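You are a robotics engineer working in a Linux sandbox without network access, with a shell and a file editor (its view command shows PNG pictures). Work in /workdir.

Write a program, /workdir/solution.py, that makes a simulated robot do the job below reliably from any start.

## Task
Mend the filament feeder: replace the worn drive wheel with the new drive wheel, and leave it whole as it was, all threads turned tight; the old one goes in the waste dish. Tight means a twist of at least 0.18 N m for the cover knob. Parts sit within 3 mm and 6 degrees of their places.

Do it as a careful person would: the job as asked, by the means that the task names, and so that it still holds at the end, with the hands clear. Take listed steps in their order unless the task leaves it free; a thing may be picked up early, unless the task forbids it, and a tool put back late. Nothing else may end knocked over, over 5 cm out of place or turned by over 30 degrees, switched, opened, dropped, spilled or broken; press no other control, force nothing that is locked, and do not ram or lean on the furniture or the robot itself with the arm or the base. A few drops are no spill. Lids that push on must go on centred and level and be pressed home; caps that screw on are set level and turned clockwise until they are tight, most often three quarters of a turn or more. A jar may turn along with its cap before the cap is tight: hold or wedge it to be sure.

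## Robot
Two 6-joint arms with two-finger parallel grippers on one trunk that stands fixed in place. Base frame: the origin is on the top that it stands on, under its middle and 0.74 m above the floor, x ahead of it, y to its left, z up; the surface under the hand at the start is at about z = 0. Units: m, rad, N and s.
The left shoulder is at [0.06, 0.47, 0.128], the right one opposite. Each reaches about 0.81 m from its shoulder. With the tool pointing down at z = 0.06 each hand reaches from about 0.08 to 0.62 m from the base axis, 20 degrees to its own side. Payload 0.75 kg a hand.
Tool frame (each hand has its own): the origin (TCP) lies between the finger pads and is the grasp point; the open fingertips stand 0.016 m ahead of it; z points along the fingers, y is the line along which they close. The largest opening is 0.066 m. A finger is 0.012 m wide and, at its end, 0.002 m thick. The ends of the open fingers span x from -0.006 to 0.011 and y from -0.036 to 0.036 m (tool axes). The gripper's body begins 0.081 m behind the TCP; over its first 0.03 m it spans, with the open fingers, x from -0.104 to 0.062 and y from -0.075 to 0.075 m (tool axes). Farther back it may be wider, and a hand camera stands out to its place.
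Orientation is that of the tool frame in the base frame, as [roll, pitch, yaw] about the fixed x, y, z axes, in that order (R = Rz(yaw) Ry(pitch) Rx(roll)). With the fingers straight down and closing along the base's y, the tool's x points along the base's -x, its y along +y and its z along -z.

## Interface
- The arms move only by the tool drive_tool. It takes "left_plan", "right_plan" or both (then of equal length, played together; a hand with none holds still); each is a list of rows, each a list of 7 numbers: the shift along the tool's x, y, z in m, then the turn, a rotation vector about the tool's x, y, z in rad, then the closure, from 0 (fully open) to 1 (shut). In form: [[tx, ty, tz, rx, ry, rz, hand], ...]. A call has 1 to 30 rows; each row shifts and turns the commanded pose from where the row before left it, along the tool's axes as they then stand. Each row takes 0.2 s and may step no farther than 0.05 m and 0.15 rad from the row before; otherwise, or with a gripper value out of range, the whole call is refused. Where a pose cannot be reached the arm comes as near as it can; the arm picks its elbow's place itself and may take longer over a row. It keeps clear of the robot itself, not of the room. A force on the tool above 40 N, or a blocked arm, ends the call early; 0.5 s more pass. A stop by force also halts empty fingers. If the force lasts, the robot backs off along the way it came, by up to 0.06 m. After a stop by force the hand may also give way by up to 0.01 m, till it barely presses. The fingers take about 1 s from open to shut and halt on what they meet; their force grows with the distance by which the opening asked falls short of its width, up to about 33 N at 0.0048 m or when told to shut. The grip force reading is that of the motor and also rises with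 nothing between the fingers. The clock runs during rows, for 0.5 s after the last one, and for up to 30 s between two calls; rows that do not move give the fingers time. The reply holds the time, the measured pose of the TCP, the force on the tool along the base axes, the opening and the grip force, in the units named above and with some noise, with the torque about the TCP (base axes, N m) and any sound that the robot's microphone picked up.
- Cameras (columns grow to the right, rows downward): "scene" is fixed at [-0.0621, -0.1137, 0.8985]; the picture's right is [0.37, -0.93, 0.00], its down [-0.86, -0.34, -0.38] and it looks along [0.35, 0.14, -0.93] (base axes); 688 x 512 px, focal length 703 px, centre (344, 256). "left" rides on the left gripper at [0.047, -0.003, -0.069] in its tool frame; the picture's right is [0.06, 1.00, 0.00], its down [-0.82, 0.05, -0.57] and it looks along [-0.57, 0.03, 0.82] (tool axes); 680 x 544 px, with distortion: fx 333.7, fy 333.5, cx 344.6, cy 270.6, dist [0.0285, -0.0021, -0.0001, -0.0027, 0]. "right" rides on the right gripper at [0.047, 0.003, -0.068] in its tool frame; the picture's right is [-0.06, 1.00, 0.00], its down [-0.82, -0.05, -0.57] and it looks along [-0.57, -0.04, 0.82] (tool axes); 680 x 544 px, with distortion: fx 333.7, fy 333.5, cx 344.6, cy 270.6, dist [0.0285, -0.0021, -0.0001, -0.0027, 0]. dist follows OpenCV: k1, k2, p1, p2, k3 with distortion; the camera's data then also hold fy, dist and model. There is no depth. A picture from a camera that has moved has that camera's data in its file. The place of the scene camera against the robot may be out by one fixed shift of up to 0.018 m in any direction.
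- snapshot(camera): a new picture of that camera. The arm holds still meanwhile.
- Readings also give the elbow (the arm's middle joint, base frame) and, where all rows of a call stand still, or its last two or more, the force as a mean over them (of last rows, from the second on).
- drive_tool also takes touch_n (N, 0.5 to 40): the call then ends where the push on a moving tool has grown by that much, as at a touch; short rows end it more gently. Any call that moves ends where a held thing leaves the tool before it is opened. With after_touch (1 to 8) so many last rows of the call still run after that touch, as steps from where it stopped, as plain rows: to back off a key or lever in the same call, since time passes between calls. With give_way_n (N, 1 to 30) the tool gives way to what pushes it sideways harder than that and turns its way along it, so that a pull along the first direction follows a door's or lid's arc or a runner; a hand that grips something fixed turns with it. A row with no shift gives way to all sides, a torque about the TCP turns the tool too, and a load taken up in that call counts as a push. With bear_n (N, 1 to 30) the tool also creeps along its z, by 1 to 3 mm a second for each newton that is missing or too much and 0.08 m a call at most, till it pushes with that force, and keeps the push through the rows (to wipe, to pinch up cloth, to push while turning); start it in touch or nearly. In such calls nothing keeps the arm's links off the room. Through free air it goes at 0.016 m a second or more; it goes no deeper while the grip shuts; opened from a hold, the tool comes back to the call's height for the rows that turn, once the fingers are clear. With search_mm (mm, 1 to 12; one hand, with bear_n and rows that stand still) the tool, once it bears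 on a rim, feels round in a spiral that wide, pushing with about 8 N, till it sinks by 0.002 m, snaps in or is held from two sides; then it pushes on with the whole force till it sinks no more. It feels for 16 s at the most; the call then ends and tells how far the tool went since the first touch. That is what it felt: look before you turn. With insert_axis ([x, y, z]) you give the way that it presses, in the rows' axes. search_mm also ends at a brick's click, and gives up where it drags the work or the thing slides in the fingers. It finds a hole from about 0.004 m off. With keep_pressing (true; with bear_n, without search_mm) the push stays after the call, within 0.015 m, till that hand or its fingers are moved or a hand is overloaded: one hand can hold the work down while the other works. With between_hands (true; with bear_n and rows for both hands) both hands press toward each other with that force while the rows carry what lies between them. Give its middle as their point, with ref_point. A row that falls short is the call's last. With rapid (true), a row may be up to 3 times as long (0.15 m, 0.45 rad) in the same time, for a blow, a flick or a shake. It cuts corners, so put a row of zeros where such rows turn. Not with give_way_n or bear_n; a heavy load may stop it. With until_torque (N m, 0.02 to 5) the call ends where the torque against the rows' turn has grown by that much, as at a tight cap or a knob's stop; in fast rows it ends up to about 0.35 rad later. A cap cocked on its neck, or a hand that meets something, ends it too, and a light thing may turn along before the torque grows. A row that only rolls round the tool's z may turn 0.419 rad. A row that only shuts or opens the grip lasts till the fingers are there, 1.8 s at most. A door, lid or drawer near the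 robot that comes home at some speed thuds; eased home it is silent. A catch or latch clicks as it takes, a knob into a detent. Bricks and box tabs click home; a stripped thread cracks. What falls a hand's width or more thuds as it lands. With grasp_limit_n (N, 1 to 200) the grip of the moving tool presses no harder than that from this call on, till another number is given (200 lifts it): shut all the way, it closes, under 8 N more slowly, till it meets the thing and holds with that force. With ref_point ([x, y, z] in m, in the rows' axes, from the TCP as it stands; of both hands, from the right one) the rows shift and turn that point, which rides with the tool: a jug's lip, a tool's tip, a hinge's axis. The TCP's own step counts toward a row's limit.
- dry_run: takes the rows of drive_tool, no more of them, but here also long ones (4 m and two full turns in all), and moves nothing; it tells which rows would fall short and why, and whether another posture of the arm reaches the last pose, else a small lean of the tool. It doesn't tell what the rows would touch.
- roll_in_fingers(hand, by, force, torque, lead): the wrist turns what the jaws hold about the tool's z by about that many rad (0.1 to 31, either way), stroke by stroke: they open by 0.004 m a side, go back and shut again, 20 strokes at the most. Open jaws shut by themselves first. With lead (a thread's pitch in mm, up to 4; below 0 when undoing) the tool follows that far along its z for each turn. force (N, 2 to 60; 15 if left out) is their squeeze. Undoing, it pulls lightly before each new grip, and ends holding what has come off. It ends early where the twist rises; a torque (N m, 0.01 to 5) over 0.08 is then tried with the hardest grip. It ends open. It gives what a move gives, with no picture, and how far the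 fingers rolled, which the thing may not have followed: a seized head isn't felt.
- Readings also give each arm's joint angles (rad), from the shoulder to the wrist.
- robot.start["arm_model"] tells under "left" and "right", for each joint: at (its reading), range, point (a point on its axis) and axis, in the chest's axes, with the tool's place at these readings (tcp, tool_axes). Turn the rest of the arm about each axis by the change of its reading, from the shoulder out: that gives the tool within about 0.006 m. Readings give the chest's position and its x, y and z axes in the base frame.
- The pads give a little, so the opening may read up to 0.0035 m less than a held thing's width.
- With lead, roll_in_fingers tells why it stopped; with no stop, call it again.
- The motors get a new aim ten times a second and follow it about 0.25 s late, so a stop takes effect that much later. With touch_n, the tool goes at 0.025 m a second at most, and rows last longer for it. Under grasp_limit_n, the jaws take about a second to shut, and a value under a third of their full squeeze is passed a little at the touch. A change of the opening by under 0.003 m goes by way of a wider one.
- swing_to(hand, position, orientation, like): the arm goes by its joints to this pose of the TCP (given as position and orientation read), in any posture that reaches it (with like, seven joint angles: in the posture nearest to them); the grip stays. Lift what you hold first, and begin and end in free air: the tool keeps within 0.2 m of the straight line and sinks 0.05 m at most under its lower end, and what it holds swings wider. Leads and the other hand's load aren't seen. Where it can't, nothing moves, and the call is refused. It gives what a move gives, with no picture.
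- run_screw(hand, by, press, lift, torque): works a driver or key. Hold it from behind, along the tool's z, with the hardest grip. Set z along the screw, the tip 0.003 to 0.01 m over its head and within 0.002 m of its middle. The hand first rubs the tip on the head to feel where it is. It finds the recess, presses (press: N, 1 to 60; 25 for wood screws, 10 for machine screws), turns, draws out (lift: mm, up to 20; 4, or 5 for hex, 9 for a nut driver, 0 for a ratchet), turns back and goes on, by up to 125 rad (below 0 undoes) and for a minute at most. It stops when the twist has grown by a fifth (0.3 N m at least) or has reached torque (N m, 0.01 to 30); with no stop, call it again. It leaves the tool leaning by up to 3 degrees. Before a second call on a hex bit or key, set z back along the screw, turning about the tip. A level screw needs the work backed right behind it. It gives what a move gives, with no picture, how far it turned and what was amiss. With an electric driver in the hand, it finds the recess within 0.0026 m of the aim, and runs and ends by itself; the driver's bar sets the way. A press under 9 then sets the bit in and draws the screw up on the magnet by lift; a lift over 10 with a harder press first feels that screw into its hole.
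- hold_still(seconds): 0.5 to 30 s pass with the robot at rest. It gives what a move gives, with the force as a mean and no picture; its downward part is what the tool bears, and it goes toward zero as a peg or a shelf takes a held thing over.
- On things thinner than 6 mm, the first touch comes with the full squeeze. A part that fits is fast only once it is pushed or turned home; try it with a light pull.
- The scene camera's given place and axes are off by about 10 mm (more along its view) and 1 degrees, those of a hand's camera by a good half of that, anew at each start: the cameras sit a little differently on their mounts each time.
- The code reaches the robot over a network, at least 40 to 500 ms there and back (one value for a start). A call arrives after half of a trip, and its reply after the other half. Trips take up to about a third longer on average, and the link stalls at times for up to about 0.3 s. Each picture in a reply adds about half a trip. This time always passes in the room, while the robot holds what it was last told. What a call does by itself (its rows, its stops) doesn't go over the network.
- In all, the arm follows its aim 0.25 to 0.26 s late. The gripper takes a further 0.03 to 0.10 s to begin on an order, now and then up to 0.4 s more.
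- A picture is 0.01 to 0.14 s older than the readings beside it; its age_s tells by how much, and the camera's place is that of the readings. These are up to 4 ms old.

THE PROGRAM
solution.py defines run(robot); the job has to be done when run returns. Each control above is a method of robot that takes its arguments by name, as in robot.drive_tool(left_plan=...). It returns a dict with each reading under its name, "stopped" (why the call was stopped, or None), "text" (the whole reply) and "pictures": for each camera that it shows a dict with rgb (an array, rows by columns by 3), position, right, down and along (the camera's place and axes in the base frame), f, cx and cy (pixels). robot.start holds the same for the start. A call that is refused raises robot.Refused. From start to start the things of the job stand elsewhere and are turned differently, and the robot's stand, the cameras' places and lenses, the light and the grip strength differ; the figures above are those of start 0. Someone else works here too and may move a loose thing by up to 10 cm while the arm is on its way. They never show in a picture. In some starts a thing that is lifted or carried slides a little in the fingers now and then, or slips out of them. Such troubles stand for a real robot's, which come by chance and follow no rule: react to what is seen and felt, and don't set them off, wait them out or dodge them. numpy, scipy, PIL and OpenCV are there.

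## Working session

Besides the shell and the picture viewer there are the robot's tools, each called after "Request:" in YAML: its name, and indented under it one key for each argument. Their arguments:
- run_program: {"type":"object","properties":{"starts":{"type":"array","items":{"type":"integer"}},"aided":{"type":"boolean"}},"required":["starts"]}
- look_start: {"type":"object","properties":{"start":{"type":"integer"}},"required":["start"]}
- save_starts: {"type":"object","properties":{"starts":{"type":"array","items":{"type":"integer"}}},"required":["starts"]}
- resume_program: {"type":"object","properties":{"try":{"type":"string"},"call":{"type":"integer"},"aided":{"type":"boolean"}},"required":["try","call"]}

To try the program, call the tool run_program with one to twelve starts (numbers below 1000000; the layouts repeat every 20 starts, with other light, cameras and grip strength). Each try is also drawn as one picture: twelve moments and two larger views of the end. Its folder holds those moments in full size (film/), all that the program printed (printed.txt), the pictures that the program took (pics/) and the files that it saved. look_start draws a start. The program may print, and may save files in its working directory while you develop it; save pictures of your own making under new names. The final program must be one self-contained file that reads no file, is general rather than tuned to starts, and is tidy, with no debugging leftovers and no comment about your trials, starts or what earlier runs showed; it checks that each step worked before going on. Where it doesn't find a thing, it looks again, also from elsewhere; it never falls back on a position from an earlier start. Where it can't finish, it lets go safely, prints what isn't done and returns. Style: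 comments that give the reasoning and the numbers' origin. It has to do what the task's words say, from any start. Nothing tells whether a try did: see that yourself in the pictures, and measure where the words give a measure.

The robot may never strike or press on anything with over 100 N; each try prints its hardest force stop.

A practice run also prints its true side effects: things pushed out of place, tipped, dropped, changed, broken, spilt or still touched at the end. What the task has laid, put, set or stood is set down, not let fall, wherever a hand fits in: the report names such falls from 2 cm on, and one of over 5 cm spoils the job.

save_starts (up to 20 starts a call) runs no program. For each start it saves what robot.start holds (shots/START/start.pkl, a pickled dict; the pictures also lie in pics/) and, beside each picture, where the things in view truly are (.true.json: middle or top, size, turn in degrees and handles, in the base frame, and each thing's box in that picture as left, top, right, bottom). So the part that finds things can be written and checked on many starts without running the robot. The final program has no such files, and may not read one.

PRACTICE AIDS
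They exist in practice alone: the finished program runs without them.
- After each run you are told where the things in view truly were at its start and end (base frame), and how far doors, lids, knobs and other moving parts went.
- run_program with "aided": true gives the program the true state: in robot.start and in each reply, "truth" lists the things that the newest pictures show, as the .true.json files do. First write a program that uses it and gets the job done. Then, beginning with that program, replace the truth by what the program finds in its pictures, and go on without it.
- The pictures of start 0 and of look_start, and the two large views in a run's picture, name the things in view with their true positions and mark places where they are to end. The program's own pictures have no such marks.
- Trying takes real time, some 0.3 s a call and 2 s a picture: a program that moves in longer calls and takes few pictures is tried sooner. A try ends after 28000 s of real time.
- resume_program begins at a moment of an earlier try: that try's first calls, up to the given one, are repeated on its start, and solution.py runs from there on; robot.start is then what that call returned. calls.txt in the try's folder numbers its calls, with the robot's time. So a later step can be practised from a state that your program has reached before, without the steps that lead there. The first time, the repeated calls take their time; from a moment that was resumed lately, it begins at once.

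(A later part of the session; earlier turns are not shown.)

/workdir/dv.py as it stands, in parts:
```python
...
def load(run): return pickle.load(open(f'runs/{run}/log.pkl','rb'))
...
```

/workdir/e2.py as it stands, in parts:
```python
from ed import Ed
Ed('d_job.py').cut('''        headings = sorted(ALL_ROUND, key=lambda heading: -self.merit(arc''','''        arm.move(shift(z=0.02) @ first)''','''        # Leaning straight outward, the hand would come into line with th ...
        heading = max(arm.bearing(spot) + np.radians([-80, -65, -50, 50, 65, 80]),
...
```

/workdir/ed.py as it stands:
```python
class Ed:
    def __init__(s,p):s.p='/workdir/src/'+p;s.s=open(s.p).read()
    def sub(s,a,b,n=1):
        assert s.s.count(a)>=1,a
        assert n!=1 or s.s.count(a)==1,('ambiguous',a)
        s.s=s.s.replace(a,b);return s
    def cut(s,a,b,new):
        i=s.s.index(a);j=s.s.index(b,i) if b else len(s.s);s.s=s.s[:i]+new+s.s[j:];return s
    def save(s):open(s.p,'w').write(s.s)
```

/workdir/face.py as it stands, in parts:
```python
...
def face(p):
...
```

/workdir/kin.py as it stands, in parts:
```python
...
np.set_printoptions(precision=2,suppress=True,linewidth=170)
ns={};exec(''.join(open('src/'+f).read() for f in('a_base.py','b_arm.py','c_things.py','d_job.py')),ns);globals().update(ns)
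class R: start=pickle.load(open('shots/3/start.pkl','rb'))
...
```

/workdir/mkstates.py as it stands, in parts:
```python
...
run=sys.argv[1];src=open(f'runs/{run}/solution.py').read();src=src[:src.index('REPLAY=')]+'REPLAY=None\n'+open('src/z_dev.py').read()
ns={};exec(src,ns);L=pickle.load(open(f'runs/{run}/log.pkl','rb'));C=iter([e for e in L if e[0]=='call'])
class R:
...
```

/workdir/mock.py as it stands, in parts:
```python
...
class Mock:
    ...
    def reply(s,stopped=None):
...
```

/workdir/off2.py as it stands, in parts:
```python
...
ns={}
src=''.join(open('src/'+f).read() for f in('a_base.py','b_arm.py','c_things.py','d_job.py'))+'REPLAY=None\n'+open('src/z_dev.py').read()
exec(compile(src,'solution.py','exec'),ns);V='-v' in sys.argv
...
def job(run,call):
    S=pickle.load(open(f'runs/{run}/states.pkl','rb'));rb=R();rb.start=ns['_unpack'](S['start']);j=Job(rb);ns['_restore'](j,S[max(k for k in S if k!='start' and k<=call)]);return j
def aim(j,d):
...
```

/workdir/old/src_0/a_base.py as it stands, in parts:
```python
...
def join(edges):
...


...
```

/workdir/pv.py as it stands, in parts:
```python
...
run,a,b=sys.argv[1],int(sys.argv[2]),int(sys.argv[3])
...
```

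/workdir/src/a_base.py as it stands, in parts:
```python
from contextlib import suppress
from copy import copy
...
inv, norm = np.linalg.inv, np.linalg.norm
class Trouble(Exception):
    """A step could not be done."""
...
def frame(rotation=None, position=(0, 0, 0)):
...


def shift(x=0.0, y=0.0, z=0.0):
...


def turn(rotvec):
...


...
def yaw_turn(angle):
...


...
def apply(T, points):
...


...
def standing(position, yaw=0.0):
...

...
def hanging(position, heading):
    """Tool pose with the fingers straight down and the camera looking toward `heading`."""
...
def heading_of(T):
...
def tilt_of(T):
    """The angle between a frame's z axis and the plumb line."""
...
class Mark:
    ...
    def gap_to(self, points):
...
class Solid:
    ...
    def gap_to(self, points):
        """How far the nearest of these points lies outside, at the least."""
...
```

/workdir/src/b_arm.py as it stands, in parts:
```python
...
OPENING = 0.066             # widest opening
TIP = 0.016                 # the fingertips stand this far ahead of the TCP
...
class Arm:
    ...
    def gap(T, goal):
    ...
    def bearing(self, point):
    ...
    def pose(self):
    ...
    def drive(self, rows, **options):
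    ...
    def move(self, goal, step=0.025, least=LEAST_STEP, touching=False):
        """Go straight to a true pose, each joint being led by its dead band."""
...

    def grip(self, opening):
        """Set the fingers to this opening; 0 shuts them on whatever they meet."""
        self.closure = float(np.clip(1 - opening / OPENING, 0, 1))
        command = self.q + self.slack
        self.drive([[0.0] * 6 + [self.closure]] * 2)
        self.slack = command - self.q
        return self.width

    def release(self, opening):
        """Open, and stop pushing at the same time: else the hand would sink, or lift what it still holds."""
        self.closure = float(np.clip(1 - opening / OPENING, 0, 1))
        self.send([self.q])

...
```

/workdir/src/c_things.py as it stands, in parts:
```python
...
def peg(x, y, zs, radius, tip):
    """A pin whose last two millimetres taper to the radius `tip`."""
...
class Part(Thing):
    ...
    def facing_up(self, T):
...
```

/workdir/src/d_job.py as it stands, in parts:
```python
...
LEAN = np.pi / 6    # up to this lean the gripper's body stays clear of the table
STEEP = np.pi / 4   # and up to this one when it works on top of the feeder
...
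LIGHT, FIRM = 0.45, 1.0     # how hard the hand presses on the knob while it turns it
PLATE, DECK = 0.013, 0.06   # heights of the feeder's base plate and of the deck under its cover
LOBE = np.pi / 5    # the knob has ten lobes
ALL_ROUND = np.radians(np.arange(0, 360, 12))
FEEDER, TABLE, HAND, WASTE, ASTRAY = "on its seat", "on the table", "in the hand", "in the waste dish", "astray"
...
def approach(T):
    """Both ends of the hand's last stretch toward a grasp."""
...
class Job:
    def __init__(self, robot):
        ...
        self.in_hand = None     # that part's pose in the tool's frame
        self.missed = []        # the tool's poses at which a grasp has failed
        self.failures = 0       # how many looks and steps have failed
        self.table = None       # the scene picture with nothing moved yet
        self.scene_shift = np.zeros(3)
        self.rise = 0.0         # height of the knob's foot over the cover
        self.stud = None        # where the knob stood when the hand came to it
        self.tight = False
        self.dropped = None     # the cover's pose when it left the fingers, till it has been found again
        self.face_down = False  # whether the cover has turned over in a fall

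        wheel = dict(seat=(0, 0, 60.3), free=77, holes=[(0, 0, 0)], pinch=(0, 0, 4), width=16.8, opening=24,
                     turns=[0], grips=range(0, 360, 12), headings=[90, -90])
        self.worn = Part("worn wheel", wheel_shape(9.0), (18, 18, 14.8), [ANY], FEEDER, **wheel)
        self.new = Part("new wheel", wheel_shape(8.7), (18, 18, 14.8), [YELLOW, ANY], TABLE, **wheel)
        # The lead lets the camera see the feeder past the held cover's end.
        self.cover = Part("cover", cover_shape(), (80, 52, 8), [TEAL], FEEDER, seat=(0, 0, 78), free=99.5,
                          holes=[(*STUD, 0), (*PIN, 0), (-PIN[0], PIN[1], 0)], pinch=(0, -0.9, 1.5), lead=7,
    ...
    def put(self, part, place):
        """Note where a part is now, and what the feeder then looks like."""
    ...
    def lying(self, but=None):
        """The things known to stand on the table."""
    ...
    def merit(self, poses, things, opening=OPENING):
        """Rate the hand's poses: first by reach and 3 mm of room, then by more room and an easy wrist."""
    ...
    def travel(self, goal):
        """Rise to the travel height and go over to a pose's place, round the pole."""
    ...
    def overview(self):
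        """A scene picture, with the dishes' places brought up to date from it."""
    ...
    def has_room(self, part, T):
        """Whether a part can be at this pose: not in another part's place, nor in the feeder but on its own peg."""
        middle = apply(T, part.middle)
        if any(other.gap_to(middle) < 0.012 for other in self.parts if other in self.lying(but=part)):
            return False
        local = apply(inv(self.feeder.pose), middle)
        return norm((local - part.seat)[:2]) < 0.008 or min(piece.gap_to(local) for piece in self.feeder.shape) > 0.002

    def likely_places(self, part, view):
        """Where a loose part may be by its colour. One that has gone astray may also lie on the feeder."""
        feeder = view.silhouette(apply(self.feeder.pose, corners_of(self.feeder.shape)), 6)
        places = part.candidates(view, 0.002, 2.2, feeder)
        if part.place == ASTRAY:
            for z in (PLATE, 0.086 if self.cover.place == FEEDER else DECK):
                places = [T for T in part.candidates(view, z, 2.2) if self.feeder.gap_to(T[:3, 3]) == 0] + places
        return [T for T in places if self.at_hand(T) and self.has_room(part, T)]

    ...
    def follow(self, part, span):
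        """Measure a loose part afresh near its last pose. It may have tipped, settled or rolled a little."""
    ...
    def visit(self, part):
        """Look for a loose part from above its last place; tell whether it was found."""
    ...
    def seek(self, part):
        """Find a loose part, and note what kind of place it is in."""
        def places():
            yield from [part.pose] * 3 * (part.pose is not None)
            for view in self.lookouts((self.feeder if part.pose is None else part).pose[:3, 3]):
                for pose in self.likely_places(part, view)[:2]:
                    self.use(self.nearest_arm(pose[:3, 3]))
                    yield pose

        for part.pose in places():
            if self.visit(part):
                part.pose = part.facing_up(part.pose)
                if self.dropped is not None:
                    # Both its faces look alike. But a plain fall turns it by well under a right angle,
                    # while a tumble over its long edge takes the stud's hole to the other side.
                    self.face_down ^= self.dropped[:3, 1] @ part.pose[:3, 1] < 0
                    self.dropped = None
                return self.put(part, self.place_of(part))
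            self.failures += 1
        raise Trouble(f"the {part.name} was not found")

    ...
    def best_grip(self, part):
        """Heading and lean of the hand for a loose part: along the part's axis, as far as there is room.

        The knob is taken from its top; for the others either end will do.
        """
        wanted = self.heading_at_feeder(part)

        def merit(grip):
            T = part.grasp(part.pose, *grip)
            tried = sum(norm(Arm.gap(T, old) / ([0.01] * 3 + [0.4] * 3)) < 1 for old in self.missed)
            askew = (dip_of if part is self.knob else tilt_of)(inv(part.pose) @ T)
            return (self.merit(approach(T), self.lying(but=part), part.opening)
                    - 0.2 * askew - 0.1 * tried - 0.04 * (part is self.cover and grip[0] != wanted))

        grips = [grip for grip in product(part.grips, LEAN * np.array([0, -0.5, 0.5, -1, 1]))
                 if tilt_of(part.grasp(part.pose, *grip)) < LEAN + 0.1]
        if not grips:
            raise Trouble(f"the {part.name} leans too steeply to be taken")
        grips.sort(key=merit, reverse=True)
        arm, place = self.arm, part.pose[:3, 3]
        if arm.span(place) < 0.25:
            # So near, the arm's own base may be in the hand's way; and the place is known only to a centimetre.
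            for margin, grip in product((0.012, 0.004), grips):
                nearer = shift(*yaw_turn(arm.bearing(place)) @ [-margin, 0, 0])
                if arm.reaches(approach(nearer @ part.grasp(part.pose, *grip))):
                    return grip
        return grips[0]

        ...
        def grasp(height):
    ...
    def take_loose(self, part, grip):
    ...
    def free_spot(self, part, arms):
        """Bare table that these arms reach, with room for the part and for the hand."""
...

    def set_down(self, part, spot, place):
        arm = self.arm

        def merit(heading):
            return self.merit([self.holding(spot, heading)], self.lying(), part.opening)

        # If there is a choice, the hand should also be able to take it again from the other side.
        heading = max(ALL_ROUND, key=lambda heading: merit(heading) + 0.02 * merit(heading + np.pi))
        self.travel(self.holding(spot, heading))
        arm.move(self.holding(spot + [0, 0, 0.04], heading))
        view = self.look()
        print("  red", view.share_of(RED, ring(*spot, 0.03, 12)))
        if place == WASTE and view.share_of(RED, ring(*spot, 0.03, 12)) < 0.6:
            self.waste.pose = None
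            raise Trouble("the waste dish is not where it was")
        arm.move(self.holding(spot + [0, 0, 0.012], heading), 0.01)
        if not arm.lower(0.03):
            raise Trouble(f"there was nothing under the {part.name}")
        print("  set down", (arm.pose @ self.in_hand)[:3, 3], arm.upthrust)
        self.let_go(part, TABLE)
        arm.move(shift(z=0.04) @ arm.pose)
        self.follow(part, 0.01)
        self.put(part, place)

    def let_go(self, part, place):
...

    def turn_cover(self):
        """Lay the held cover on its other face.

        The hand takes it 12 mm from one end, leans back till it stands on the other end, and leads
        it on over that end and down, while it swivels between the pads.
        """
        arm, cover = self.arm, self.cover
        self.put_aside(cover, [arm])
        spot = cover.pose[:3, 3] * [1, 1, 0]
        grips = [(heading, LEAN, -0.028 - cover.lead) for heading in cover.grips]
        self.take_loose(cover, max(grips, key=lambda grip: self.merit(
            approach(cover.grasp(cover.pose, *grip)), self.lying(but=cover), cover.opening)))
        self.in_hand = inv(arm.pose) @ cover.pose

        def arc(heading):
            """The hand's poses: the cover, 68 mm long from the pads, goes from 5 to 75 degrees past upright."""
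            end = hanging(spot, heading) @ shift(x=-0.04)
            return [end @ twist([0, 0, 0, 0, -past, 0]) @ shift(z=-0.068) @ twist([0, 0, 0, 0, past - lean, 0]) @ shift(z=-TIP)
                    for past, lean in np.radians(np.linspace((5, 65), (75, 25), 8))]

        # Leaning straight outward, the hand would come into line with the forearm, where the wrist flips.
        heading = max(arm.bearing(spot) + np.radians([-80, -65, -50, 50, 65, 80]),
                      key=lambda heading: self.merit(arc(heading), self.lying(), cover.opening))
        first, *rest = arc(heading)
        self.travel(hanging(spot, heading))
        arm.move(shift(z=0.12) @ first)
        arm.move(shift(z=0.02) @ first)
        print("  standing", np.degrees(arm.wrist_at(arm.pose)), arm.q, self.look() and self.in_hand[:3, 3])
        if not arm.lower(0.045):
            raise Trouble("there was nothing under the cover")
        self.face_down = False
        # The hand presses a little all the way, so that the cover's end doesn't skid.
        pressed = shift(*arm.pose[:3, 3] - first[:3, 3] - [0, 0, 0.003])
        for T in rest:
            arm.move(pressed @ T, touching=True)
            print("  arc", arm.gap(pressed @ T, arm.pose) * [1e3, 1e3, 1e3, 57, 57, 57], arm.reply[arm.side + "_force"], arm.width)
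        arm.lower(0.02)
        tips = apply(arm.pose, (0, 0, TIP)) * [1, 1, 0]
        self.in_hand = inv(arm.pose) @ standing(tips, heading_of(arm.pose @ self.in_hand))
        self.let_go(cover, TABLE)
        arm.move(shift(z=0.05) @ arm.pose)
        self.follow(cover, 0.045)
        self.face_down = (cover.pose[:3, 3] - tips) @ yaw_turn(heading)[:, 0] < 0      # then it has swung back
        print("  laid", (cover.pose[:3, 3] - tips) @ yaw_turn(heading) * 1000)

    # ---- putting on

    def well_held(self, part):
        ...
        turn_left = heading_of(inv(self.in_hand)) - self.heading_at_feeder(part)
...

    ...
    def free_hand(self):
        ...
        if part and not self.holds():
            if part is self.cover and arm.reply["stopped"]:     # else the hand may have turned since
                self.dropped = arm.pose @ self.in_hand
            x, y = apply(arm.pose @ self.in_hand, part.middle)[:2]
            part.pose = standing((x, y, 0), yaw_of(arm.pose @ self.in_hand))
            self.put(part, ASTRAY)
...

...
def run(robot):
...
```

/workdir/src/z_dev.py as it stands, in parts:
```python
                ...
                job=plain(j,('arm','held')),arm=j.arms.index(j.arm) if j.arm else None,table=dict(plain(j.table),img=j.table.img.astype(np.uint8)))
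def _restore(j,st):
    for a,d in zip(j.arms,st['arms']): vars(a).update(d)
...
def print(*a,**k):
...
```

```bash
cd /workdir
for s in 861 862 864 866 868 870 871 873 875 877; do echo == $s; grep -E "standing|  arc|laid|Trouble|grasp miss \[.* 30\. +-2|spot|> " runs/059_start$s/dev.txt | awk '/standing/{f=1} /grasp miss/{print} /Trouble/{print} f{print} /laid/{f=0} /Trouble/{f=0}' | cut -c1-125 | head -26; done
```

```text
== 861
[200]   grasp miss [180.  30.  -2.] [-0.77 -0.4  -0.59 -0.35  0.19  0.16]
[207]   standing -77.92888324220151 [ 0.6   0.7   1.38  1.14  1.52 -2.08] [ 0.02 -0.    0.03]
[216]   arc [-0.17  2.58  4.65  0.8   0.1   0.18] [0.1, 0.5, -0.4] 0.0511
[217]   arc [ 0.22  3.46  8.27  1.24  0.06 -0.14] [-1.2, 0.3, -0.1] 0.0511
[218]   arc [-1.2   6.42 13.27  1.62  0.19 -0.2 ] [-1.2, 1.5, 3.9] 0.0511
[219]   arc [-3.14  7.73 19.86  2.38  0.59 -0.39] [5.0, 3.0, 16.1] 0.0511
[220]   arc [-3.1   8.09 26.73  3.4   0.96 -0.68] [-1.8, -2.4, 25.7] 0.0511
[221]   arc [-0.05  6.64 29.91  3.07 -0.07 -0.93] [3.9, -1.9, 30.6] 0.0511
[222]   arc [-0.15  0.87  4.1   0.36  0.29 -0.55] [1.1, -0.9, 5.7] 0.0503
[234]   laid [23.39  1.57  2.15]
[317] Trouble: a place is beyond the right arm's reach.
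[348] Trouble: a place is beyond the right arm's reach.
[354] Trouble: the cover is not where it was.
[386] Trouble: a place is beyond the right arm's reach.
[418] Trouble: a place is beyond the right arm's reach.
[449] Trouble: a place is beyond the right arm's reach.
== 862
[239] Trouble: the left arm stopped: stopped in row 2 (left hand): the force on the tool passed its limit at 40 N (the readin
[317]   grasp miss [180.  30.  -2.] [ 0.06 -0.03  1.7  -0.35  0.15  0.19]
[323]   standing 77.66855850444213 [ 0.67  0.51  1.72  1.11  1.46 -2.25] [ 0.02 -0.    0.04]
[333]   arc [-0.71 -1.69  5.35 -1.01 -0.45  0.36] [0.0, 0.4, -2.3] 0.0507
[334]   arc [ 0.28 -1.15  6.77 -1.06 -0.44  0.11] [0.1, 0.9, -0.6] 0.0507
[335]   arc [ 1.74 -0.06  7.77 -1.09 -0.34  0.53] [0.7, 2.8, 0.4] 0.0507
[336]   arc [ 0.89 -0.92  2.96 -0.95  0.05  0.28] [0.2, 2.4, 3.4] 0.0499
[337]   arc [ 0.84 -2.96  8.03 -1.06 -0.14  0.71] [5.1, -4.9, 1.7] 0.0499
[338]   arc [ 1.34 -0.84  3.11 -0.8   0.06  0.89] [4.6, -2.0, 6.5] 0.0499
[339]   arc [ 0.53 -0.26  1.1  -0.28  0.04  0.76] [2.6, -0.9, 6.6] 0.0499
[350]   laid [35.32 -3.34  2.82]
== 864
[230]   grasp miss [180.  30.  -2.] [ 0.78 -1.19  1.25  0.04 -0.36 -0.15]
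[236]   standing 47.89427778483717 [ 0.35  0.16  2.35  1.49  1.14 -2.42] [ 0.02 -0.    0.04]
[245]   arc [ 1.21 -2.24  5.65 -0.74 -0.81 -0.08] [-1.4, 0.1, -2.8] 0.051
[246]   arc [ 1.21 -2.41  8.07 -1.03 -0.74  0.19] [-2.5, 1.5, -0.2] 0.051
[247]   arc [ 1.93 -2.39  9.47 -1.03 -1.18  0.5 ] [-1.6, 2.9, 2.8] 0.051
[248]   arc [ 1.52 -1.28  1.86 -0.73 -0.54  0.18] [-5.5, 5.0, 4.4] 0.051
[249]   arc [ 0.71 -1.71  4.43 -0.54 -0.74 -0.03] [0.2, 0.6, -3.1] 0.051
[250]   arc [ 0.42 -0.97  0.91 -0.29 -0.35  0.13] [-6.9, 4.5, 3.1] 0.051
[251]   arc [-0.11 -0.5   0.1  -0.06 -0.08  0.17] [-5.6, 4.3, 3.0] 0.051
[260]   laid [30.84 -3.28  1.12]
[318]   grasp miss [180.  30.  -2.] [ 0.03 -0.12 -0.29  0.02  0.06 -0.03]
[324]   standing 47.613493985948374 [ 0.35  0.16  2.36  1.5   1.14 -2.42] [ 0.02 -0.    0.03]
[333]   arc [ 1.62 -2.84  5.55 -0.78 -0.73 -0.4 ] [-0.4, 1.0, -5.1] 0.051
[334]   arc [ 2.23 -3.62  9.47 -1.24 -0.72 -0.04] [-1.9, -2.0, -0.2] 0.051
[335]   arc [ 2.77 -6.3  14.77 -1.97 -0.94  0.2 ] [-1.4, 0.9, 5.5] 0.051
[336]   arc [ 4.07 -9.59 16.56 -2.67 -0.39 -0.05] [-4.9, 1.2, 21.9] 0.0508
[337]   arc [ 4.26 -5.92 14.63 -2.3  -0.5   0.78] [-0.6, 5.4, 25.8] 0.051
[338]   arc [ 4.78 -2.28  6.01 -0.59 -0.5   0.55] [-1.5, 3.0, 6.0] 0.051
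[339]   arc [ 1.65 -1.7   2.2  -0.44 -0.02  0.01] [-4.7, 5.2, 6.2] 0.0508
[349]   laid [14.48 -1.57  1.07]
[415] Trouble: the cover was not found.
[465] Trouble: the cover was not found.
[515] Trouble: the cover was not found.
[559] Trouble: the cover was not found.
[616] Trouble: the cover was not found.
== 866
[210]   grasp miss [ 0. 30. -2.] [-0.53 -1.2  -1.96  0.67  0.12  0.38]
[216]   standing 48.305364790658324 [ 1.51  0.36  1.94 -1.41  1.    2.14] [0.02 0.   0.03]
[227]   arc [ 1.07  0.95  3.45  0.98 -0.57 -0.02] [0.1, 0.9, -2.7] 0.0512
[228]   arc [ 0.1   1.79  5.87  1.29 -0.43  0.15] [-0.6, -0.4, -1.8] 0.0512
[229]   arc [ 1.98  2.52  9.77  1.35 -0.86  0.58] [0.2, 0.5, 0.8] 0.0512
[230]   arc [ 8.62  6.03 15.06  1.64 -2.13  0.64] [3.2, -3.3, 14.8] 0.0512
[231]   arc [11.78  8.65 21.53  2.   -2.84  1.45] [4.5, -1.6, 20.0] 0.0512
[232]   arc [ 3.24  5.2   9.41  1.27 -0.68  0.63] [0.9, 1.8, 7.7] 0.0508
[233]   arc [ 1.55  2.04  4.4   0.76 -0.35  0.78] [-1.5, -7.1, 4.8] 0.0508
[246]   laid [-27.23   1.35  -2.16]
[284]   grasp miss [ 0. 30. -2.] [ 0.67  0.5   2.73  1.14 -0.65 -0.04]
[290]   standing 48.16627354152768 [ 1.52  0.35  1.95 -1.42  1.    2.14] [0.02 0.   0.04]
[299]   arc [ 1.17  1.86  3.75  0.52 -0.07 -0.14] [-0.9, -0.8, -4.3] 0.0512
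[300]   arc [ 1.3   1.9   6.57  0.42 -0.43  0.14] [0.0, 0.0, -2.0] 0.0512
[301]   arc [ 2.57  2.43 11.07  0.64 -0.8  -0.  ] [-0.8, -2.6, 2.5] 0.0512
[302]   arc [ 0.32  3.85  6.06  0.78 -0.41  0.08] [-1.7, -6.9, 6.0] 0.0512
[303]   arc [-1.53  3.97  4.93  0.42 -0.44  0.48] [-2.5, -8.1, 5.9] 0.0505
[304]   arc [-0.96  2.83  3.21  0.39 -0.25  0.65] [-3.5, -8.4, 4.8] 0.0505
[305]   arc [-0.76  2.16  2.1   0.2  -0.1   0.31] [-1.9, -9.2, 2.8] 0.0505
[317]   laid [36.84  7.02 -0.16]
[375]   grasp miss [ 0. 30. -2.] [-0.59 -1.09 -1.45  2.25 -0.8   0.06]
[381]   standing 48.36924377039114 [ 1.52  0.36  1.94 -1.41  1.    2.14] [0.02 0.   0.03]
[391]   arc [ 2.07 -0.05  3.55  0.66 -0.02 -0.14] [0.9, 7.8, -2.1] 0.0512
[392]   arc [ 1.4   1.19  5.87  0.89 -0.38  0.1 ] [-0.2, -0.1, -1.4] 0.0512
[393]   arc [ 2.68  2.21  9.67  0.88 -0.29  0.08] [1.1, -0.3, 0.2] 0.0512
[394]   arc [ 9.83  5.42 14.96  1.22 -1.73  0.54] [3.5, -2.3, 15.2] 0.0512
== 868
[307]   grasp miss [180.  30.  -2.] [ 0.24  1.3  -0.75 -0.1   0.09 -0.04]
[313]   standing 47.417830179673956 [ 0.41  0.1   2.36  1.47  1.06 -2.41] [ 0.02 -0.    0.03]
[324]   arc [ 1.46 -2.99  5.65 -0.94 -0.58 -0.22] [-0.6, 0.2, -1.2] 0.0509
[325]   arc [ 0.74 -4.72  9.37 -1.61 -0.24  0.12] [-0.1, -0.5, 1.8] 0.0509
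[326]   arc [ 2.47 -7.45 14.37 -2.29 -0.46  0.56] [-2.1, -0.2, 8.1] 0.0509
[327]   arc [  5.1  -11.1   14.76  -3.07  -0.34   0.7 ] [-6.0, 3.8, 27.1] 0.0509
[328]   arc [ 3.89 -2.61  2.23 -1.03 -0.35  0.19] [2.6, 3.1, 7.7] 0.0509
[329]   arc [ 2.26 -3.95  1.61 -0.57 -0.42  0.09] [-2.8, 3.8, 5.1] 0.0509
[330]   arc [ 0.54 -3.46 -0.1  -0.48 -0.31 -0.06] [-4.6, 3.9, 3.1] 0.0509
[335]   laid [13.14  1.03 -4.68]
== 870
[244]   grasp miss [180.  30.  -2.] [-0.03 -0.37  0.32 -0.03 -0.49  0.19]
[250]   standing -77.48669390513797 [ 0.47  0.59  1.6   1.15  1.49 -2.21] [ 0.02 -0.    0.03]
[259]   arc [-0.17  1.85  5.75  0.91 -0.28  0.21] [-2.4, -1.0, -1.2] 0.0511
[260]   arc [-0.34  2.88  9.57  1.66 -0.4   0.36] [-3.8, -0.2, 0.7] 0.0511
[261]   arc [-0.29  3.91 14.47  2.02 -1.19  0.41] [2.7, 1.6, 5.2] 0.0511
[262]   arc [-1.44  6.6  19.26  2.91  0.    0.08] [-8.0, -6.8, 22.0] 0.0509
[263]   arc [ 1.56  4.96 20.33  2.66 -0.43 -0.06] [1.3, -4.6, 25.1] 0.0509
[264]   arc [ 2.95  1.7   4.21  0.62 -0.29 -0.33] [3.2, 0.4, 6.4] 0.0509
[265]   arc [ 2.24  0.89  2.5   0.5   0.13 -0.29] [6.4, 3.1, 2.1] 0.0509
[276]   laid [22.09 -1.05  2.91]
[321] Trouble: the cover is not where it was.
[361] Trouble: the cover is not where it was.
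[406]   grasp miss [ 0. 30. -2.] [ 0.62 -0.15  0.43 -0.21  0.06 -0.01]
[412]   standing -78.10902974629266 [ 0.47  0.59  1.59  1.14  1.5  -2.2 ] [0.02 0.   0.03]
[422]   arc [-0.19  3.04  5.75  0.93 -0.69 -0.01] [5.6, 2.8, -1.0] 0.0511
[423]   arc [-1.56  3.96  9.67  1.59 -0.69 -0.02] [-1.4, 0.0, 0.8] 0.0511
[424]   arc [-3.22  6.28 13.77  2.08 -0.25  0.07] [-6.3, -4.3, 9.8] 0.0511
[425]   arc [-1.39  6.97 18.06  2.4  -0.13 -0.34] [-6.7, -8.1, 21.3] 0.0509
[426]   arc [ 2.51  1.52  6.33  1.06 -0.22 -0.64] [2.2, -0.1, 7.2] 0.0506
[427]   arc [-0.11  1.25  1.51  0.66  0.09 -0.67] [5.7, 2.0, 4.7] 0.0506
[428]   arc [-2.52  1.35 -1.1   0.17  0.43 -0.64] [2.8, -0.9, 4.5] 0.0506
[437]   laid [29.81 -0.88  2.39]
== 871
[223] Trouble: a place is beyond the left arm's reach.
[254] Trouble: a place is beyond the left arm's reach.
[284] Trouble: a place is beyond the left arm's reach.
[315] Trouble: a place is beyond the left arm's reach.
[345] Trouble: a place is beyond the left arm's reach.
== 873
[207] Trouble: the cover is not where it was.
[214] Trouble: the cover is not where it was.
[307]   grasp miss [ 0. 30. -2.] [ 0.09 -0.66 -1.31  0.06 -0.1  -0.21]
[313]   standing -47.9806114780539 [ 0.18  0.23  2.22  1.51  1.06 -2.38] [0.02 0.   0.03]
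[325]   arc [ 2.76  0.86  5.25  0.19 -0.84 -0.4 ] [7.7, 1.7, -4.0] 0.0512
[326]   arc [ 2.94  2.44  9.67  0.86 -1.26 -0.01] [-0.1, 0.3, -2.3] 0.0512
[327]   arc [ 4.4   6.14 15.77  1.6  -1.91 -0.07] [-1.6, 0.7, 3.1] 0.0512
[328]   arc [ 6.12 12.94 21.46  3.2  -1.37 -0.59] [-8.3, 0.0, 24.8] 0.0512
[329]   arc [ 6.45  9.28 21.33  2.99 -1.57 -1.04] [-5.1, -2.4, 27.3] 0.0508
[330]   arc [ 8.08  7.75 22.41  2.2  -2.01 -0.97] [-9.2, -5.5, 25.9] 0.0512
[331]   arc [ 3.19  1.07  5.8   0.69 -0.59 -0.54] [-5.5, -3.5, 6.3] 0.0512
[341]   laid [ 8.81 -1.25 -0.43]
[396]   grasp miss [180.  30.  -2.] [-0.03 -0.77  0.5  -0.01  0.08  0.08]
[402]   standing -62.71877267239602 [ 0.16  0.33  2.06  1.3   1.27 -2.39] [ 0.02 -0.    0.03]
[415]   arc [ 1.68  1.81  6.15  0.6  -0.3  -0.32] [7.4, 0.7, -1.4] 0.0512
[416]   arc [ 1.66  2.75  9.77  1.17 -0.51 -0.6 ] [-3.1, 0.2, 2.7] 0.0512
[417]   arc [ 3.39  2.9  13.57  1.42 -0.76 -0.44] [-3.0, -1.9, 6.5] 0.0512
[418]   arc [ 2.61 -0.13  2.46  0.4  -0.23 -0.64] [2.4, -1.1, 5.7] 0.0512
[419]   arc [ 2.76  0.98  3.63  0.25 -0.6  -0.29] [2.7, 0.0, -4.1] 0.0512
[420]   arc [ 2.18 -0.27  2.31  0.46 -0.18 -0.62] [5.3, 0.5, 2.1] 0.0512
[421]   arc [ 1.19 -0.76  2.    0.29 -0.24 -0.52] [-7.4, -2.8, 1.9] 0.0512
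[429]   laid [31.56 -0.71 -0.88]
[488] Trouble: the cover was not found.
[528] Trouble: the cover was not found.
[570] Trouble: the cover was not found.
[611] Trouble: the cover was not found.
== 875
[266]   grasp miss [ 0. 30. -2.] [ 0.64  0.4   0.08 -0.09 -0.32  0.21]
[272]   standing 46.8429614395741 [ 1.92 -0.13  2.71 -1.3   1.21  2.58] [0.02 0.   0.03]
[286]   arc [ 0.91  1.43  5.35  0.73 -0.72  0.2 ] [-2.2, 1.9, -0.8] 0.051
[287]   arc [ 0.78  2.86  6.67  1.16 -0.64  0.73] [-1.8, -3.0, 1.2] 0.051
[288]   arc [-0.51  3.08  5.77  1.12 -0.48  0.57] [-1.6, -2.1, 0.2] 0.0513
[289]   arc [ 0.46  1.91  4.16  0.94 -0.13  0.55] [-1.6, -1.2, -3.1] 0.0513
[290]   arc [ 0.54 -0.35  1.53 -0.18 -0.54  0.18] [-1.1, -0.6, -3.7] 0.0513
[291]   arc [ 0.42 -0.84  0.41 -0.17 -0.27  0.08] [-1.2, -1.0, -3.8] 0.0513
[292]   arc [ 0.14 -0.14  0.4  -0.14 -0.21  0.16] [-0.6, -7.0, 2.2] 0.051
[295]    > stopped in row 2 (right hand): the force on the tool passed its limit at 56 N (the readings are from after the sto
[295] Trouble: the right arm stopped: stopped in row 2 (right hand): the force on the tool passed its limit at 56 N (the read
[295] Trouble: the right arm stopped: stopped in row 2 (right hand): the force on the tool passed its limit at 56 N (the read
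[313] Trouble: the cover is not where it was.
== 877
[225]   grasp miss [180.  30.  -2.] [-0.44 -1.52  0.77 -0.14 -0.34 -0.18]
[233]   standing 46.692694912908316 [ 2.03 -0.11  2.65 -1.33  1.15  2.5 ] [ 0.02 -0.    0.04]
[245]   arc [ 0.47 -1.13  5.45  0.65  0.3  -0.09] [-0.7, -1.7, -5.5] 0.051
[246]   arc [ 1.56  0.72  8.07  1.21 -0.56  0.51] [0.4, -2.0, 3.2] 0.051
[247]   arc [ 0.47  2.88 11.37  1.77 -0.93  1.07] [-0.6, -2.7, 9.6] 0.051
[248]   arc [-0.27  5.82  9.66  1.21 -1.09  1.61] [-6.2, -6.0, 21.6] 0.051
[249]   arc [-0.78  1.59  4.63  0.26 -0.35  0.79] [-3.4, -2.9, 9.1] 0.0507
[250]   arc [-0.05  0.21  3.21  0.28 -0.28  0.65] [-1.6, -5.7, 4.8] 0.0504
[251]   arc [-0.63 -1.31  1.9   0.15 -0.17  0.36] [-0.8, -4.9, 4.4] 0.0504
[260]   laid [24.16  1.02 -4.27]
[318]   grasp miss [ 0. 30. -2.] [-0.19  1.54  0.57  0.18 -0.14  0.03]
[326]   standing 46.535253754047396 [ 2.04 -0.11  2.66 -1.32  1.15  2.5 ] [0.02 0.   0.04]
[337]   arc [ 2.15  3.52  5.25  0.96 -0.15  0.41] [-0.9, 1.2, -0.3] 0.051
[338]   arc [ 1.7   3.61  7.37  1.34 -0.49  0.63] [0.9, -1.5, 0.5] 0.051
[339]   arc [ 1.19  5.12 10.57  1.7  -0.4   0.81] [-2.7, -3.3, 5.4] 0.051
[340]   arc [ 0.64  4.09  4.36  0.68 -0.37  0.61] [-0.4, -4.5, 5.8] 0.0506
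[341]   arc [-0.69  4.8   6.93  1.07 -0.37  0.85] [-2.3, -2.3, 3.8] 0.0501
[342]   arc [ 1.03  1.83  2.11  0.15 -0.08  0.92] [-1.4, -3.3, 6.3] 0.0501
[343]   arc [ 0.04  3.22  2.6   0.29 -0.02  0.56] [-0.7, -5.8, 4.4] 0.0501
[352]   laid [26.63  9.71 -4.16]
[470]   grasp miss [180.  30.  -2.] [ 0.66  1.21 -0.62 -0.15  0.06 -0.13]
[478]   standing 46.91260543161458 [ 2.03 -0.11  2.65 -1.33  1.15  2.51] [ 0.02 -0.    0.03]
[490]   arc [ 0.17 -1.53  5.25  0.55 -0.12  0.51] [-0.4, -1.2, -4.7] 0.051
[491]   arc [ 0.86  1.22  8.07  1.07 -0.59  0.73] [1.4, -0.1, 1.3] 0.051
[492]   arc [ 2.06  3.08 12.37  1.59 -1.03  1.31] [2.1, -1.3, 9.2] 0.051
[493]   arc [ 0.03  5.72  9.76  1.08 -1.56  2.03] [-0.3, -1.6, 19.1] 0.051
```

```bash
cd /workdir && cat > e3.py <<'E'
from ed import Ed
Ed('d_job.py').sub('''        self.dropped = None     # the cover's pose when it left the fingers, till it has been found again
''','''        self.dropped = None     # where over the feeder the cover left the fingers, till it is found again
''').cut('''                if self.dropped is not None:
''','''                    self.dropped = None
''','''                if self.dropped is not None:
                    # The cover's faces look alike. But it tumbles off the feeder, and as a rule it has
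                    # made half a turn if it lies flat and more than its width from where it fell.
                    self.face_down ^= tilt_of(part.pose) < 0.15 and norm(part.pose[:2, 3] - self.dropped) > 0.05
''').cut('''            if part is self.cover and arm.reply["stopped"]:''','''            part.pose = standing((x, y, 0)''','''            x, y, _ = middle = apply(arm.pose @ self.in_hand, part.middle)
            if part is self.cover and self.feeder.gap_to(middle) < 0.04:
                self.dropped = middle[:2]
''').sub('''    def set_down(self, part, spot, place):''','''    def set_down(self, part, spot, place, headings=ALL_ROUND):''').sub(
'''heading = max(ALL_ROUND, key=lambda heading: merit(heading) + 0.02''','''heading = max(headings, key=lambda heading: merit(heading) + 0.02''').cut('''    def turn_cover(self):''','''    # ---- putting on
''','''    def turn_cover(self):
        """Lay the held cover on its other face.

        The hand takes it 12 mm from one end, leans back till it stands on the other end, and leads
        it on over that end and down, while it swivels between the pads.
        """
        arm, cover = self.arm, self.cover
        self.face_down = False
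        self.overview()
        spot = self.free_spot(cover, [arm])
        # The hand leans sideways. Outward it would come into line with the forearm, where the wrist flips.
        sideways = arm.bearing(spot) + np.radians([-80, -65, 65, 80])
        self.set_down(cover, spot, TABLE, sideways)
        grips = [(heading, LEAN, -0.028 - cover.lead) for heading in cover.grips]
        self.take_loose(cover, max(grips, key=lambda grip: self.merit(
            approach(cover.grasp(cover.pose, *grip)), self.lying(but=cover), cover.opening)))
        self.in_hand = inv(arm.pose) @ cover.pose

        def arc(heading):
            """The hand's poses. They are 8 mm nearer to the cover's end than it is long, lest that skid."""
            end = hanging(spot, heading) @ shift(x=-0.04)
            return [end @ frame(turn([0, -past, 0])) @ frame(turn([0, past - lean, 0]), (0, 0, -0.06)) @ shift(z=-TIP)
                    for past, lean in np.radians([range(5, 80, 10), (65, 65, 65, 62, 55, 45, 35, 25)]).T]

        heading = max(sideways, key=lambda heading: self.merit(arc(heading), self.lying(), cover.opening))
        self.travel(hanging(spot, heading))
        for height in (0.12, 0.02):
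            arm.move(shift(z=height) @ arc(heading)[0])
        with arm.light_grip():
            for T in arc(heading):
                arm.move(T, 0.006, touching=True)
                print("  arc", arm.gap(T, arm.pose) * [1e3, 1e3, 1e3, 57, 57, 57], arm.reply[arm.side + "_force"], arm.width)
            tips = apply(arm.pose, (0, 0, TIP)) * [1, 1, 0]
            self.in_hand = inv(arm.pose) @ standing(tips, heading_of(arm.pose @ self.in_hand))
            self.let_go(cover, TABLE)
        arm.move(shift(z=0.05) @ arm.pose)
        self.follow(cover, 0.045)
        print("  laid", (cover.pose[:3, 3] - tips) @ yaw_turn(heading) * 1000)
        if (cover.pose[:3, 3] - tips) @ yaw_turn(heading)[:, 0] < 0:
            self.face_down = self.failures < 4      # it fits either way up, so this is no reason to give up
            raise Trouble("the cover has swung back onto the same face")

''').sub('''            for z in (PLATE, 0.086 if self.cover.place == FEEDER else DECK):
''','''            for z in [PLATE] + [DECK] * (self.cover.place != FEEDER) + [TOP] * (self.cover.place == FEEDER or part is self.cover):
''').sub('''PLATE, DECK = 0.013, 0.06   # heights of the feeder's base plate and of the deck under its cover
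''','''PLATE, DECK, TOP = 0.013, 0.06, 0.086   # heights of the feeder's base plate, its deck, and its cover or pegs
''').save()
Ed('b_arm.py').sub('''    def release(self, opening):''','''    @contextmanager
    def light_grip(self):
        """Meanwhile the fingers hold with 6 N, so that a part can swivel between the pads."""
        self.grip(0, grasp_limit_n=6)
        try:
            yield
        finally:
            self.grip(OPENING * (1 - self.closure), grasp_limit_n=200)

    def release(self, opening):''').sub('''    def grip(self, opening):''','''    def grip(self, opening, **options):''').sub(
'''self.drive([[0.0] * 6 + [self.closure]] * 2)''','''self.drive([[0.0] * 6 + [self.closure]] * 2, **options)''').save()
Ed('a_base.py').sub('from contextlib import suppress','from contextlib import contextmanager, suppress').save()
E
python3 e3.py; python3 - <<'E'
import subprocess
from PIL import Image
ims=[]
for r,a,b in(('059_start860',167,171),('059_start864',366,370),('059_start873',447,451),('059_start866',495,503)):
    print(subprocess.run(['python3','pv.py',r,str(a),str(b)],capture_output=True,text=True).stdout);ims.append(Image.open('/workdir/my/a.png').copy())
im=Image.new('RGB',(1800,720))
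for i,q in enumerate(ims): im.paste(q.crop((q.width-900 if q.width>900 else 0,0,q.width,360)),((i%2)*900,(i//2)*360))
im.save('/workdir/my/a.png')
E
grep -A12 "^\[167\]" runs/059_start860/dev.txt | cut -c1-120| head -24;  grep -A12 "^\[366\]" runs/059_start864/dev.txt | cut -c1-120 | head -24; grep "^\[\(49[5-9]\|50[0-4]\)\]" runs/059_start866/dev.txt | cut -c1-150
```

```text
169 288.5 199_left.png [0.1909, 0.0932, 0.2162]
171 295.5 201_left.png [0.2477, 0.0708, 0.2158]

369 660.6 413_left.png [0.1531, 0.0587, 0.2201]

449 730.6 495_right.png [0.3813, -0.1108, 0.2165]
451 737.9 497_right.png [0.3167, -0.103, 0.2181]

495 672.1 537_right.png [0.3208, -0.1768, 0.2197]
499 679.8 541_right.png [0.4357, -0.2393, 0.1218]
501 681.2 543_right.png [0.4344, -0.2383, 0.1046]
503 682.6 545_right.png [0.4358, -0.2367, 0.1054]

[167] RIG at yaw -146.0
[167] STEP cover astray
[169]   feeder True 0.35 [ 0.12 -1.59  3.17 -0.89 -0.86  0.18]
[169]   feeder wide 0.35 [ 0.12 -1.59  3.17 -0.89 -0.86  0.18]
[169]   sight cover 0.09 [  -4.66    7.02   78.      0.19   -0.12 -163.72]
[169]   sight cover 0.27 [  -0.03    1.42  106.99 -118.02   11.37 -119.35]
[171]   feeder True 0.40 [-0.29 -0.65 -0.05 -0.08 -0.06  0.33]
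[171]   feeder wide 0.40 [-0.29 -0.65 -0.05 -0.08 -0.06  0.33]
[171]   sight cover 0.27 [-82.55 -27.05  -1.67  -0.    -0.07  32.85]
[171]   sight cover 0.49 [-93.49 -23.43  29.39 -14.82 114.44 -99.28]
[173]   feeder True 0.40 [-0.35 -0.37 -0.64 -0.42 -0.11  0.25]
[173]   feeder wide 0.40 [-0.35 -0.37 -0.64 -0.42 -0.11  0.25]
[173]   sight cover 0.11 [-8.61  3.75 81.45 -0.05 -0.07 15.22]
[173]   sight cover 0.39 [ -7.85  -0.5  106.34 -78.18  47.92  14.18]
[366] RIG at yaw -168.0
[366] STEP cover astray
[369]   feeder True 0.65 [-0.44  0.79  0.56  0.22  0.03 -0.04]
[369]   sight cover 0.20 [ -20.98  -10.13   72.81    0.04    0.12 -117.2 ]
[369]   sight cover 0.33 [ -8.13  -0.75  93.84  37.56 -36.25  56.73]
[371]   feeder True 0.56 [ 0.06  0.49 -0.51  0.2  -0.04  0.09]
[371]   feeder wide 0.56 [ 0.06  0.49 -0.51  0.2  -0.04  0.09]
[371]   sight cover 0.33 [  16.14  -28.59    1.44   -0.03   -0.01 -118.37]
[371]    try 0.85 [167.84   9.66  73.36] 25 -2 0.0
[371]   sight cover 0.49 [  16.88  -19.39   17.45   28.23    7.75 -114.21]
[373]   feeder True 0.63 [ 1.11 -2.18 -0.04 -0.99 -0.39  0.05]
[373]   feeder wide 0.63 [ 1.11 -2.18 -0.04 -0.99 -0.39  0.05]
[373]   sight cover 0.22 [-18.51  -2.01  77.26   0.06  -0.06  60.5 ]
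[373]   sight cover 0.54 [-26.54   4.02 101.23 -81.4  -63.46 -88.77]
[495]   feeder True 0.82 [-0.62  1.23  0.28  0.02  0.27 -0.02]
[495]    try 0.89 [ 390.45 -205.61    2.48] 1 -4 0.0
[495]   sight cover 0.89 [ 37.88 -62.2   -1.53  -1.57  -0.53 103.58]
[495] RIG found on the table turned 104.0 moved 73.0 lean 0.0 face_down True ([0.388, -0.196, 0.004], -36.0, 180)
[499]    try 1.00 [ 389.32 -202.59    3.95] 0 1 0.0
[499]   sight cover 1.00 [-1.01  2.97  1.48 -0.28 -0.35 -0.2 ]
[501]    try 1.00 [ 389.26 -202.8     4.04] 0 0 0.0
[501]   sight cover 1.00 [-0.01 -0.25  0.1  -0.3  -0.37 -0.03]
[503]    try 0.94 [ 390.21 -202.5     3.8 ] 0 0 0.0
[503]   sight cover 0.94 [ 1.    0.26 -0.24 -0.3  -0.39 -0.06]
[504]    > stopped in row 2 (right hand): the force on the tool passed its limit at 59 N (the readings are from after the stop); the commanded pose is
[504] Trouble: the right arm stopped: stopped in row 2 (right hand): the force on the tool passed its limit at 59 N (the readings are from after the s
[504] STEP cover on the table
```

View /workdir/my/a.png

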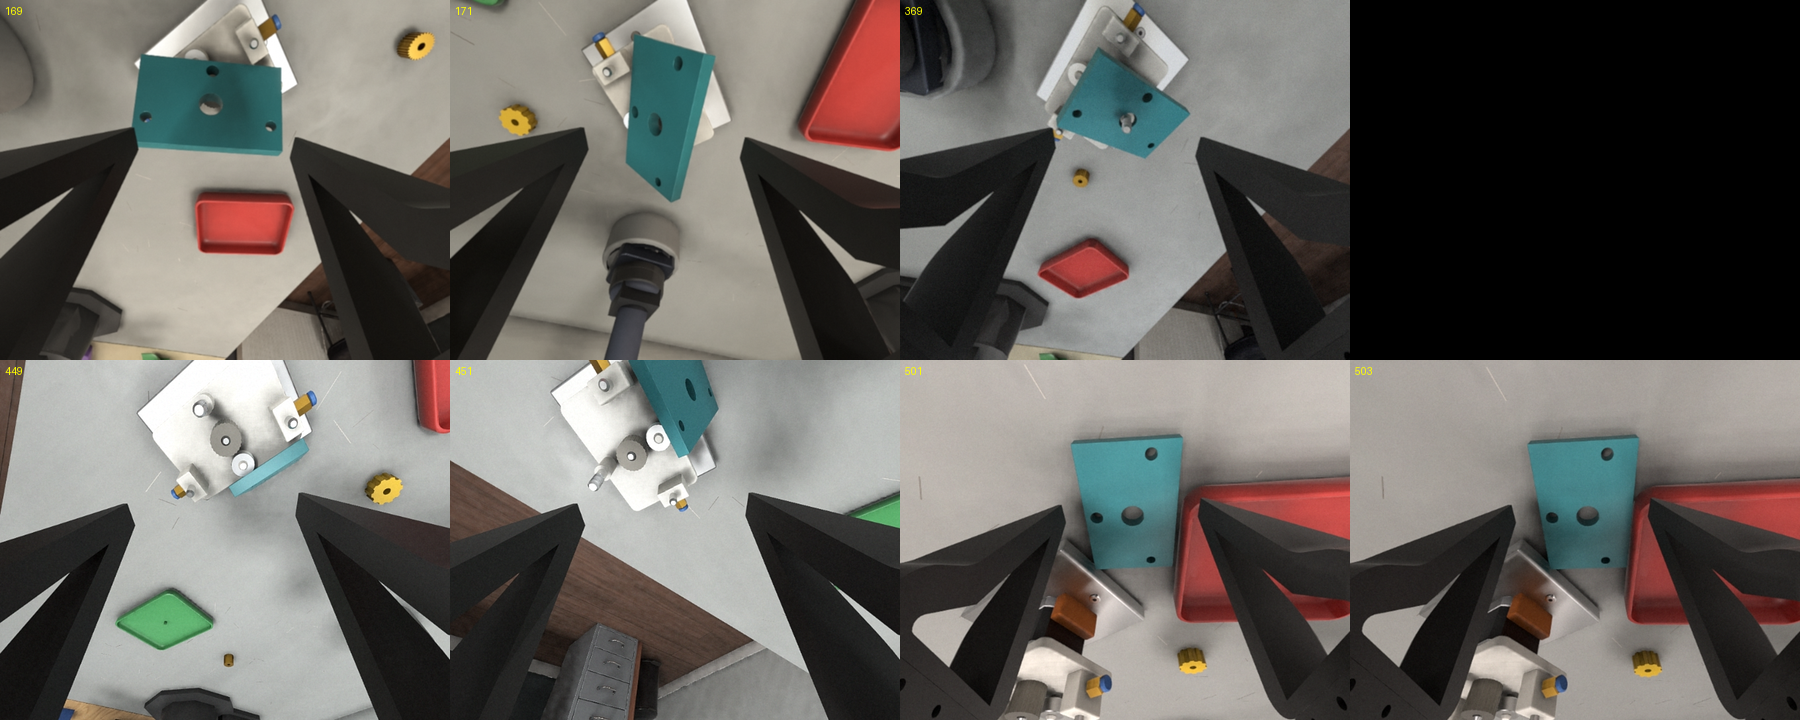

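```bash
cd /workdir && cat > e4.py <<'E'
from ed import Ed
Ed('d_job.py').sub('''        """Whether a part can be at this pose: not in another part's place, nor in the feeder but on its own peg."""
        middle = apply(T, part.middle)
''','''        """Whether a part can be at this pose: not in another part's place, nor in the feeder but on its own peg."""
        if part is self.cover:      # it may lie on a part, or hang on any peg by its middle hole
            return True
        middle = apply(T, part.middle)
''').sub('''            for z in [PLATE] + [DECK] * (self.cover.place != FEEDER) + [TOP] * (self.cover.place == FEEDER or part is self.cover):
''','''            levels = [DECK, TOP] if part is self.cover else [TOP if self.cover.place == FEEDER else DECK]
            for z in [PLATE] + levels:
''').sub('''        grips = [grip for grip in product(part.grips, LEAN * np.array([0, -0.5, 0.5, -1, 1]))
                 if tilt_of(part.grasp(part.pose, *grip)) < LEAN + 0.1]
''','''        most = STEEP if part is self.cover and part.place == ASTRAY else LEAN
        grips = [grip for grip in product(part.grips, LEAN * np.array([0, -0.5, 0.5, -1, 1]))
                 if tilt_of(part.grasp(part.pose, *grip)) < most + 0.1]
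''').save()
E
python3 e4.py; cat > off4.py <<'E'
import sys,pickle,numpy as np
np.set_printoptions(precision=2,suppress=True,linewidth=160)
run,call=sys.argv[1],int(sys.argv[2])
ns={'REPLAY':None};exec(''.join(open('src/'+f).read() for f in('a_base.py','b_arm.py','c_things.py','d_job.py','z_dev.py')),ns);ns['print']=print
L=pickle.load(open(f'runs/{run}/log.pkl','rb'));S=pickle.load(open(f'runs/{run}/states.pkl','rb'))
C=[e for e in L if e[0]=='call' and e[1]>call]
class R:
    Refused=KeyError;start=ns['_unpack'](S['start'])
    def __getattr__(s,k):
        def f(**kw):
            if k=='dry_run': return dict(text='')
            e=C.pop(0);assert e[2]==k,(e[1],e[2],k);return ns['_unpack'](e[4])
        return f
J=ns['Job'](R());ns['_restore'](J,S[call]);c=J.cover
for k in range(3):
    ok=J.visit(c);print(ok,ns['apply'](c.pose,c.middle)*1000,np.degrees(ns['tilt_of'](c.pose)))
    if ok:
        c.pose=c.facing_up(c.pose);J.put(c,'astray');g=J.best_grip(c);T=c.grasp(c.pose,*g);print(np.degrees(g),np.degrees(ns['tilt_of'](T)),J.merit(ns['approach'](T),J.lying(but=c),c.opening));break
    J.failures+=1
E
(python3 off4.py 059_start860 167 > /tmp/a 2>&1 & python3 off4.py 059_start864 366 > /tmp/b 2>&1 & python3 off4.py 059_start873 447 > /tmp/c 2>&1; wait); tail -n 12 /tmp/a /tmp/b /tmp/c | cut -c1-140
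```

```text
==> /tmp/a <==
  sight cover 0.54 [ -5.62   5.03  95.66 -20.68 -22.68 -13.39]
False [207.06  48.67   4.  ] 0.0
  feeder True 0.40 [-0.29 -0.65 -0.05 -0.08 -0.06  0.33]
  feeder wide 0.40 [-0.29 -0.65 -0.05 -0.08 -0.06  0.33]
  sight cover 0.32 [ -6.18   5.82  81.95  -0.17   0.13 -17.57]
  sight cover 0.49 [ -6.47   6.9   94.71 -13.87   7.28 -18.4 ]
False [207.06  48.67   4.  ] 0.0
  feeder True 0.40 [-0.35 -0.37 -0.64 -0.42 -0.11  0.25]
  feeder wide 0.40 [-0.35 -0.37 -0.64 -0.42 -0.11  0.25]
  sight cover 0.32 [ -5.58   7.19  88.18   0.08  -0.09 -17.33]
  sight cover 0.45 [  4.47  12.72 105.98 -29.74  37.76 -20.73]
False [207.06  48.67   4.  ] 0.0

==> /tmp/b <==
  feeder True 0.65 [-0.44  0.79  0.56  0.22  0.03 -0.04]
  sight cover 0.33 [ -1.1   -4.17  55.25  -0.29   0.13 -25.32]
   try 0.70 [166.19  10.12  74.06] 22 -1 0.0
  sight cover 0.70 [ -1.23  -3.77  70.25   7.79  21.   -25.69]
False [165.73  14.74   4.  ] 0.0
  feeder True 0.56 [ 0.06  0.49 -0.51  0.2  -0.04  0.09]
  feeder wide 0.56 [ 0.06  0.49 -0.51  0.2  -0.04  0.09]
  sight cover 0.33 [  16.52  -28.78    1.44   -0.03   -0.01 -118.33]
   try 0.85 [167.84   9.66  73.36] 25 -2 0.0
  sight cover 0.85 [  0.26  -4.22  69.64   6.95  23.82 -26.02]
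True [167.84   9.66  73.36] 24.72502996671674
[180.   0.] 6.071818153557257 -0.9416857530919669

==> /tmp/c <==
  sight cover 0.46 [  2.02  -5.84  25.6   35.5  119.86 125.95]
False [353.76 -69.64   4.  ] 0.0
  feeder True 0.84 [ 0.95 -3.49  0.4  -1.2  -0.43  0.04]
  feeder wide 0.84 [ 0.95 -3.49  0.4  -1.2  -0.43  0.04]
  sight cover 0.22 [  6.01 -21.8   75.52  -0.32  -0.17  67.81]
  sight cover 0.41 [-25.1   -4.69  38.51 -54.52  75.64  56.33]
False [353.55 -69.93   4.  ] 0.0
  feeder True 0.81 [-3.83 -1.11  0.01 -0.51  1.25 -0.04]
  feeder wide 0.81 [-3.83 -1.11  0.01 -0.51  1.25 -0.04]
  sight cover 0.35 [ -34.82  -30.24    9.78    0.05    0.01 -112.4 ]
  sight cover 0.52 [-33.85 -23.39  38.96 -59.03  73.92  53.13]
False [353.  -69.7   4. ] 0.0
```

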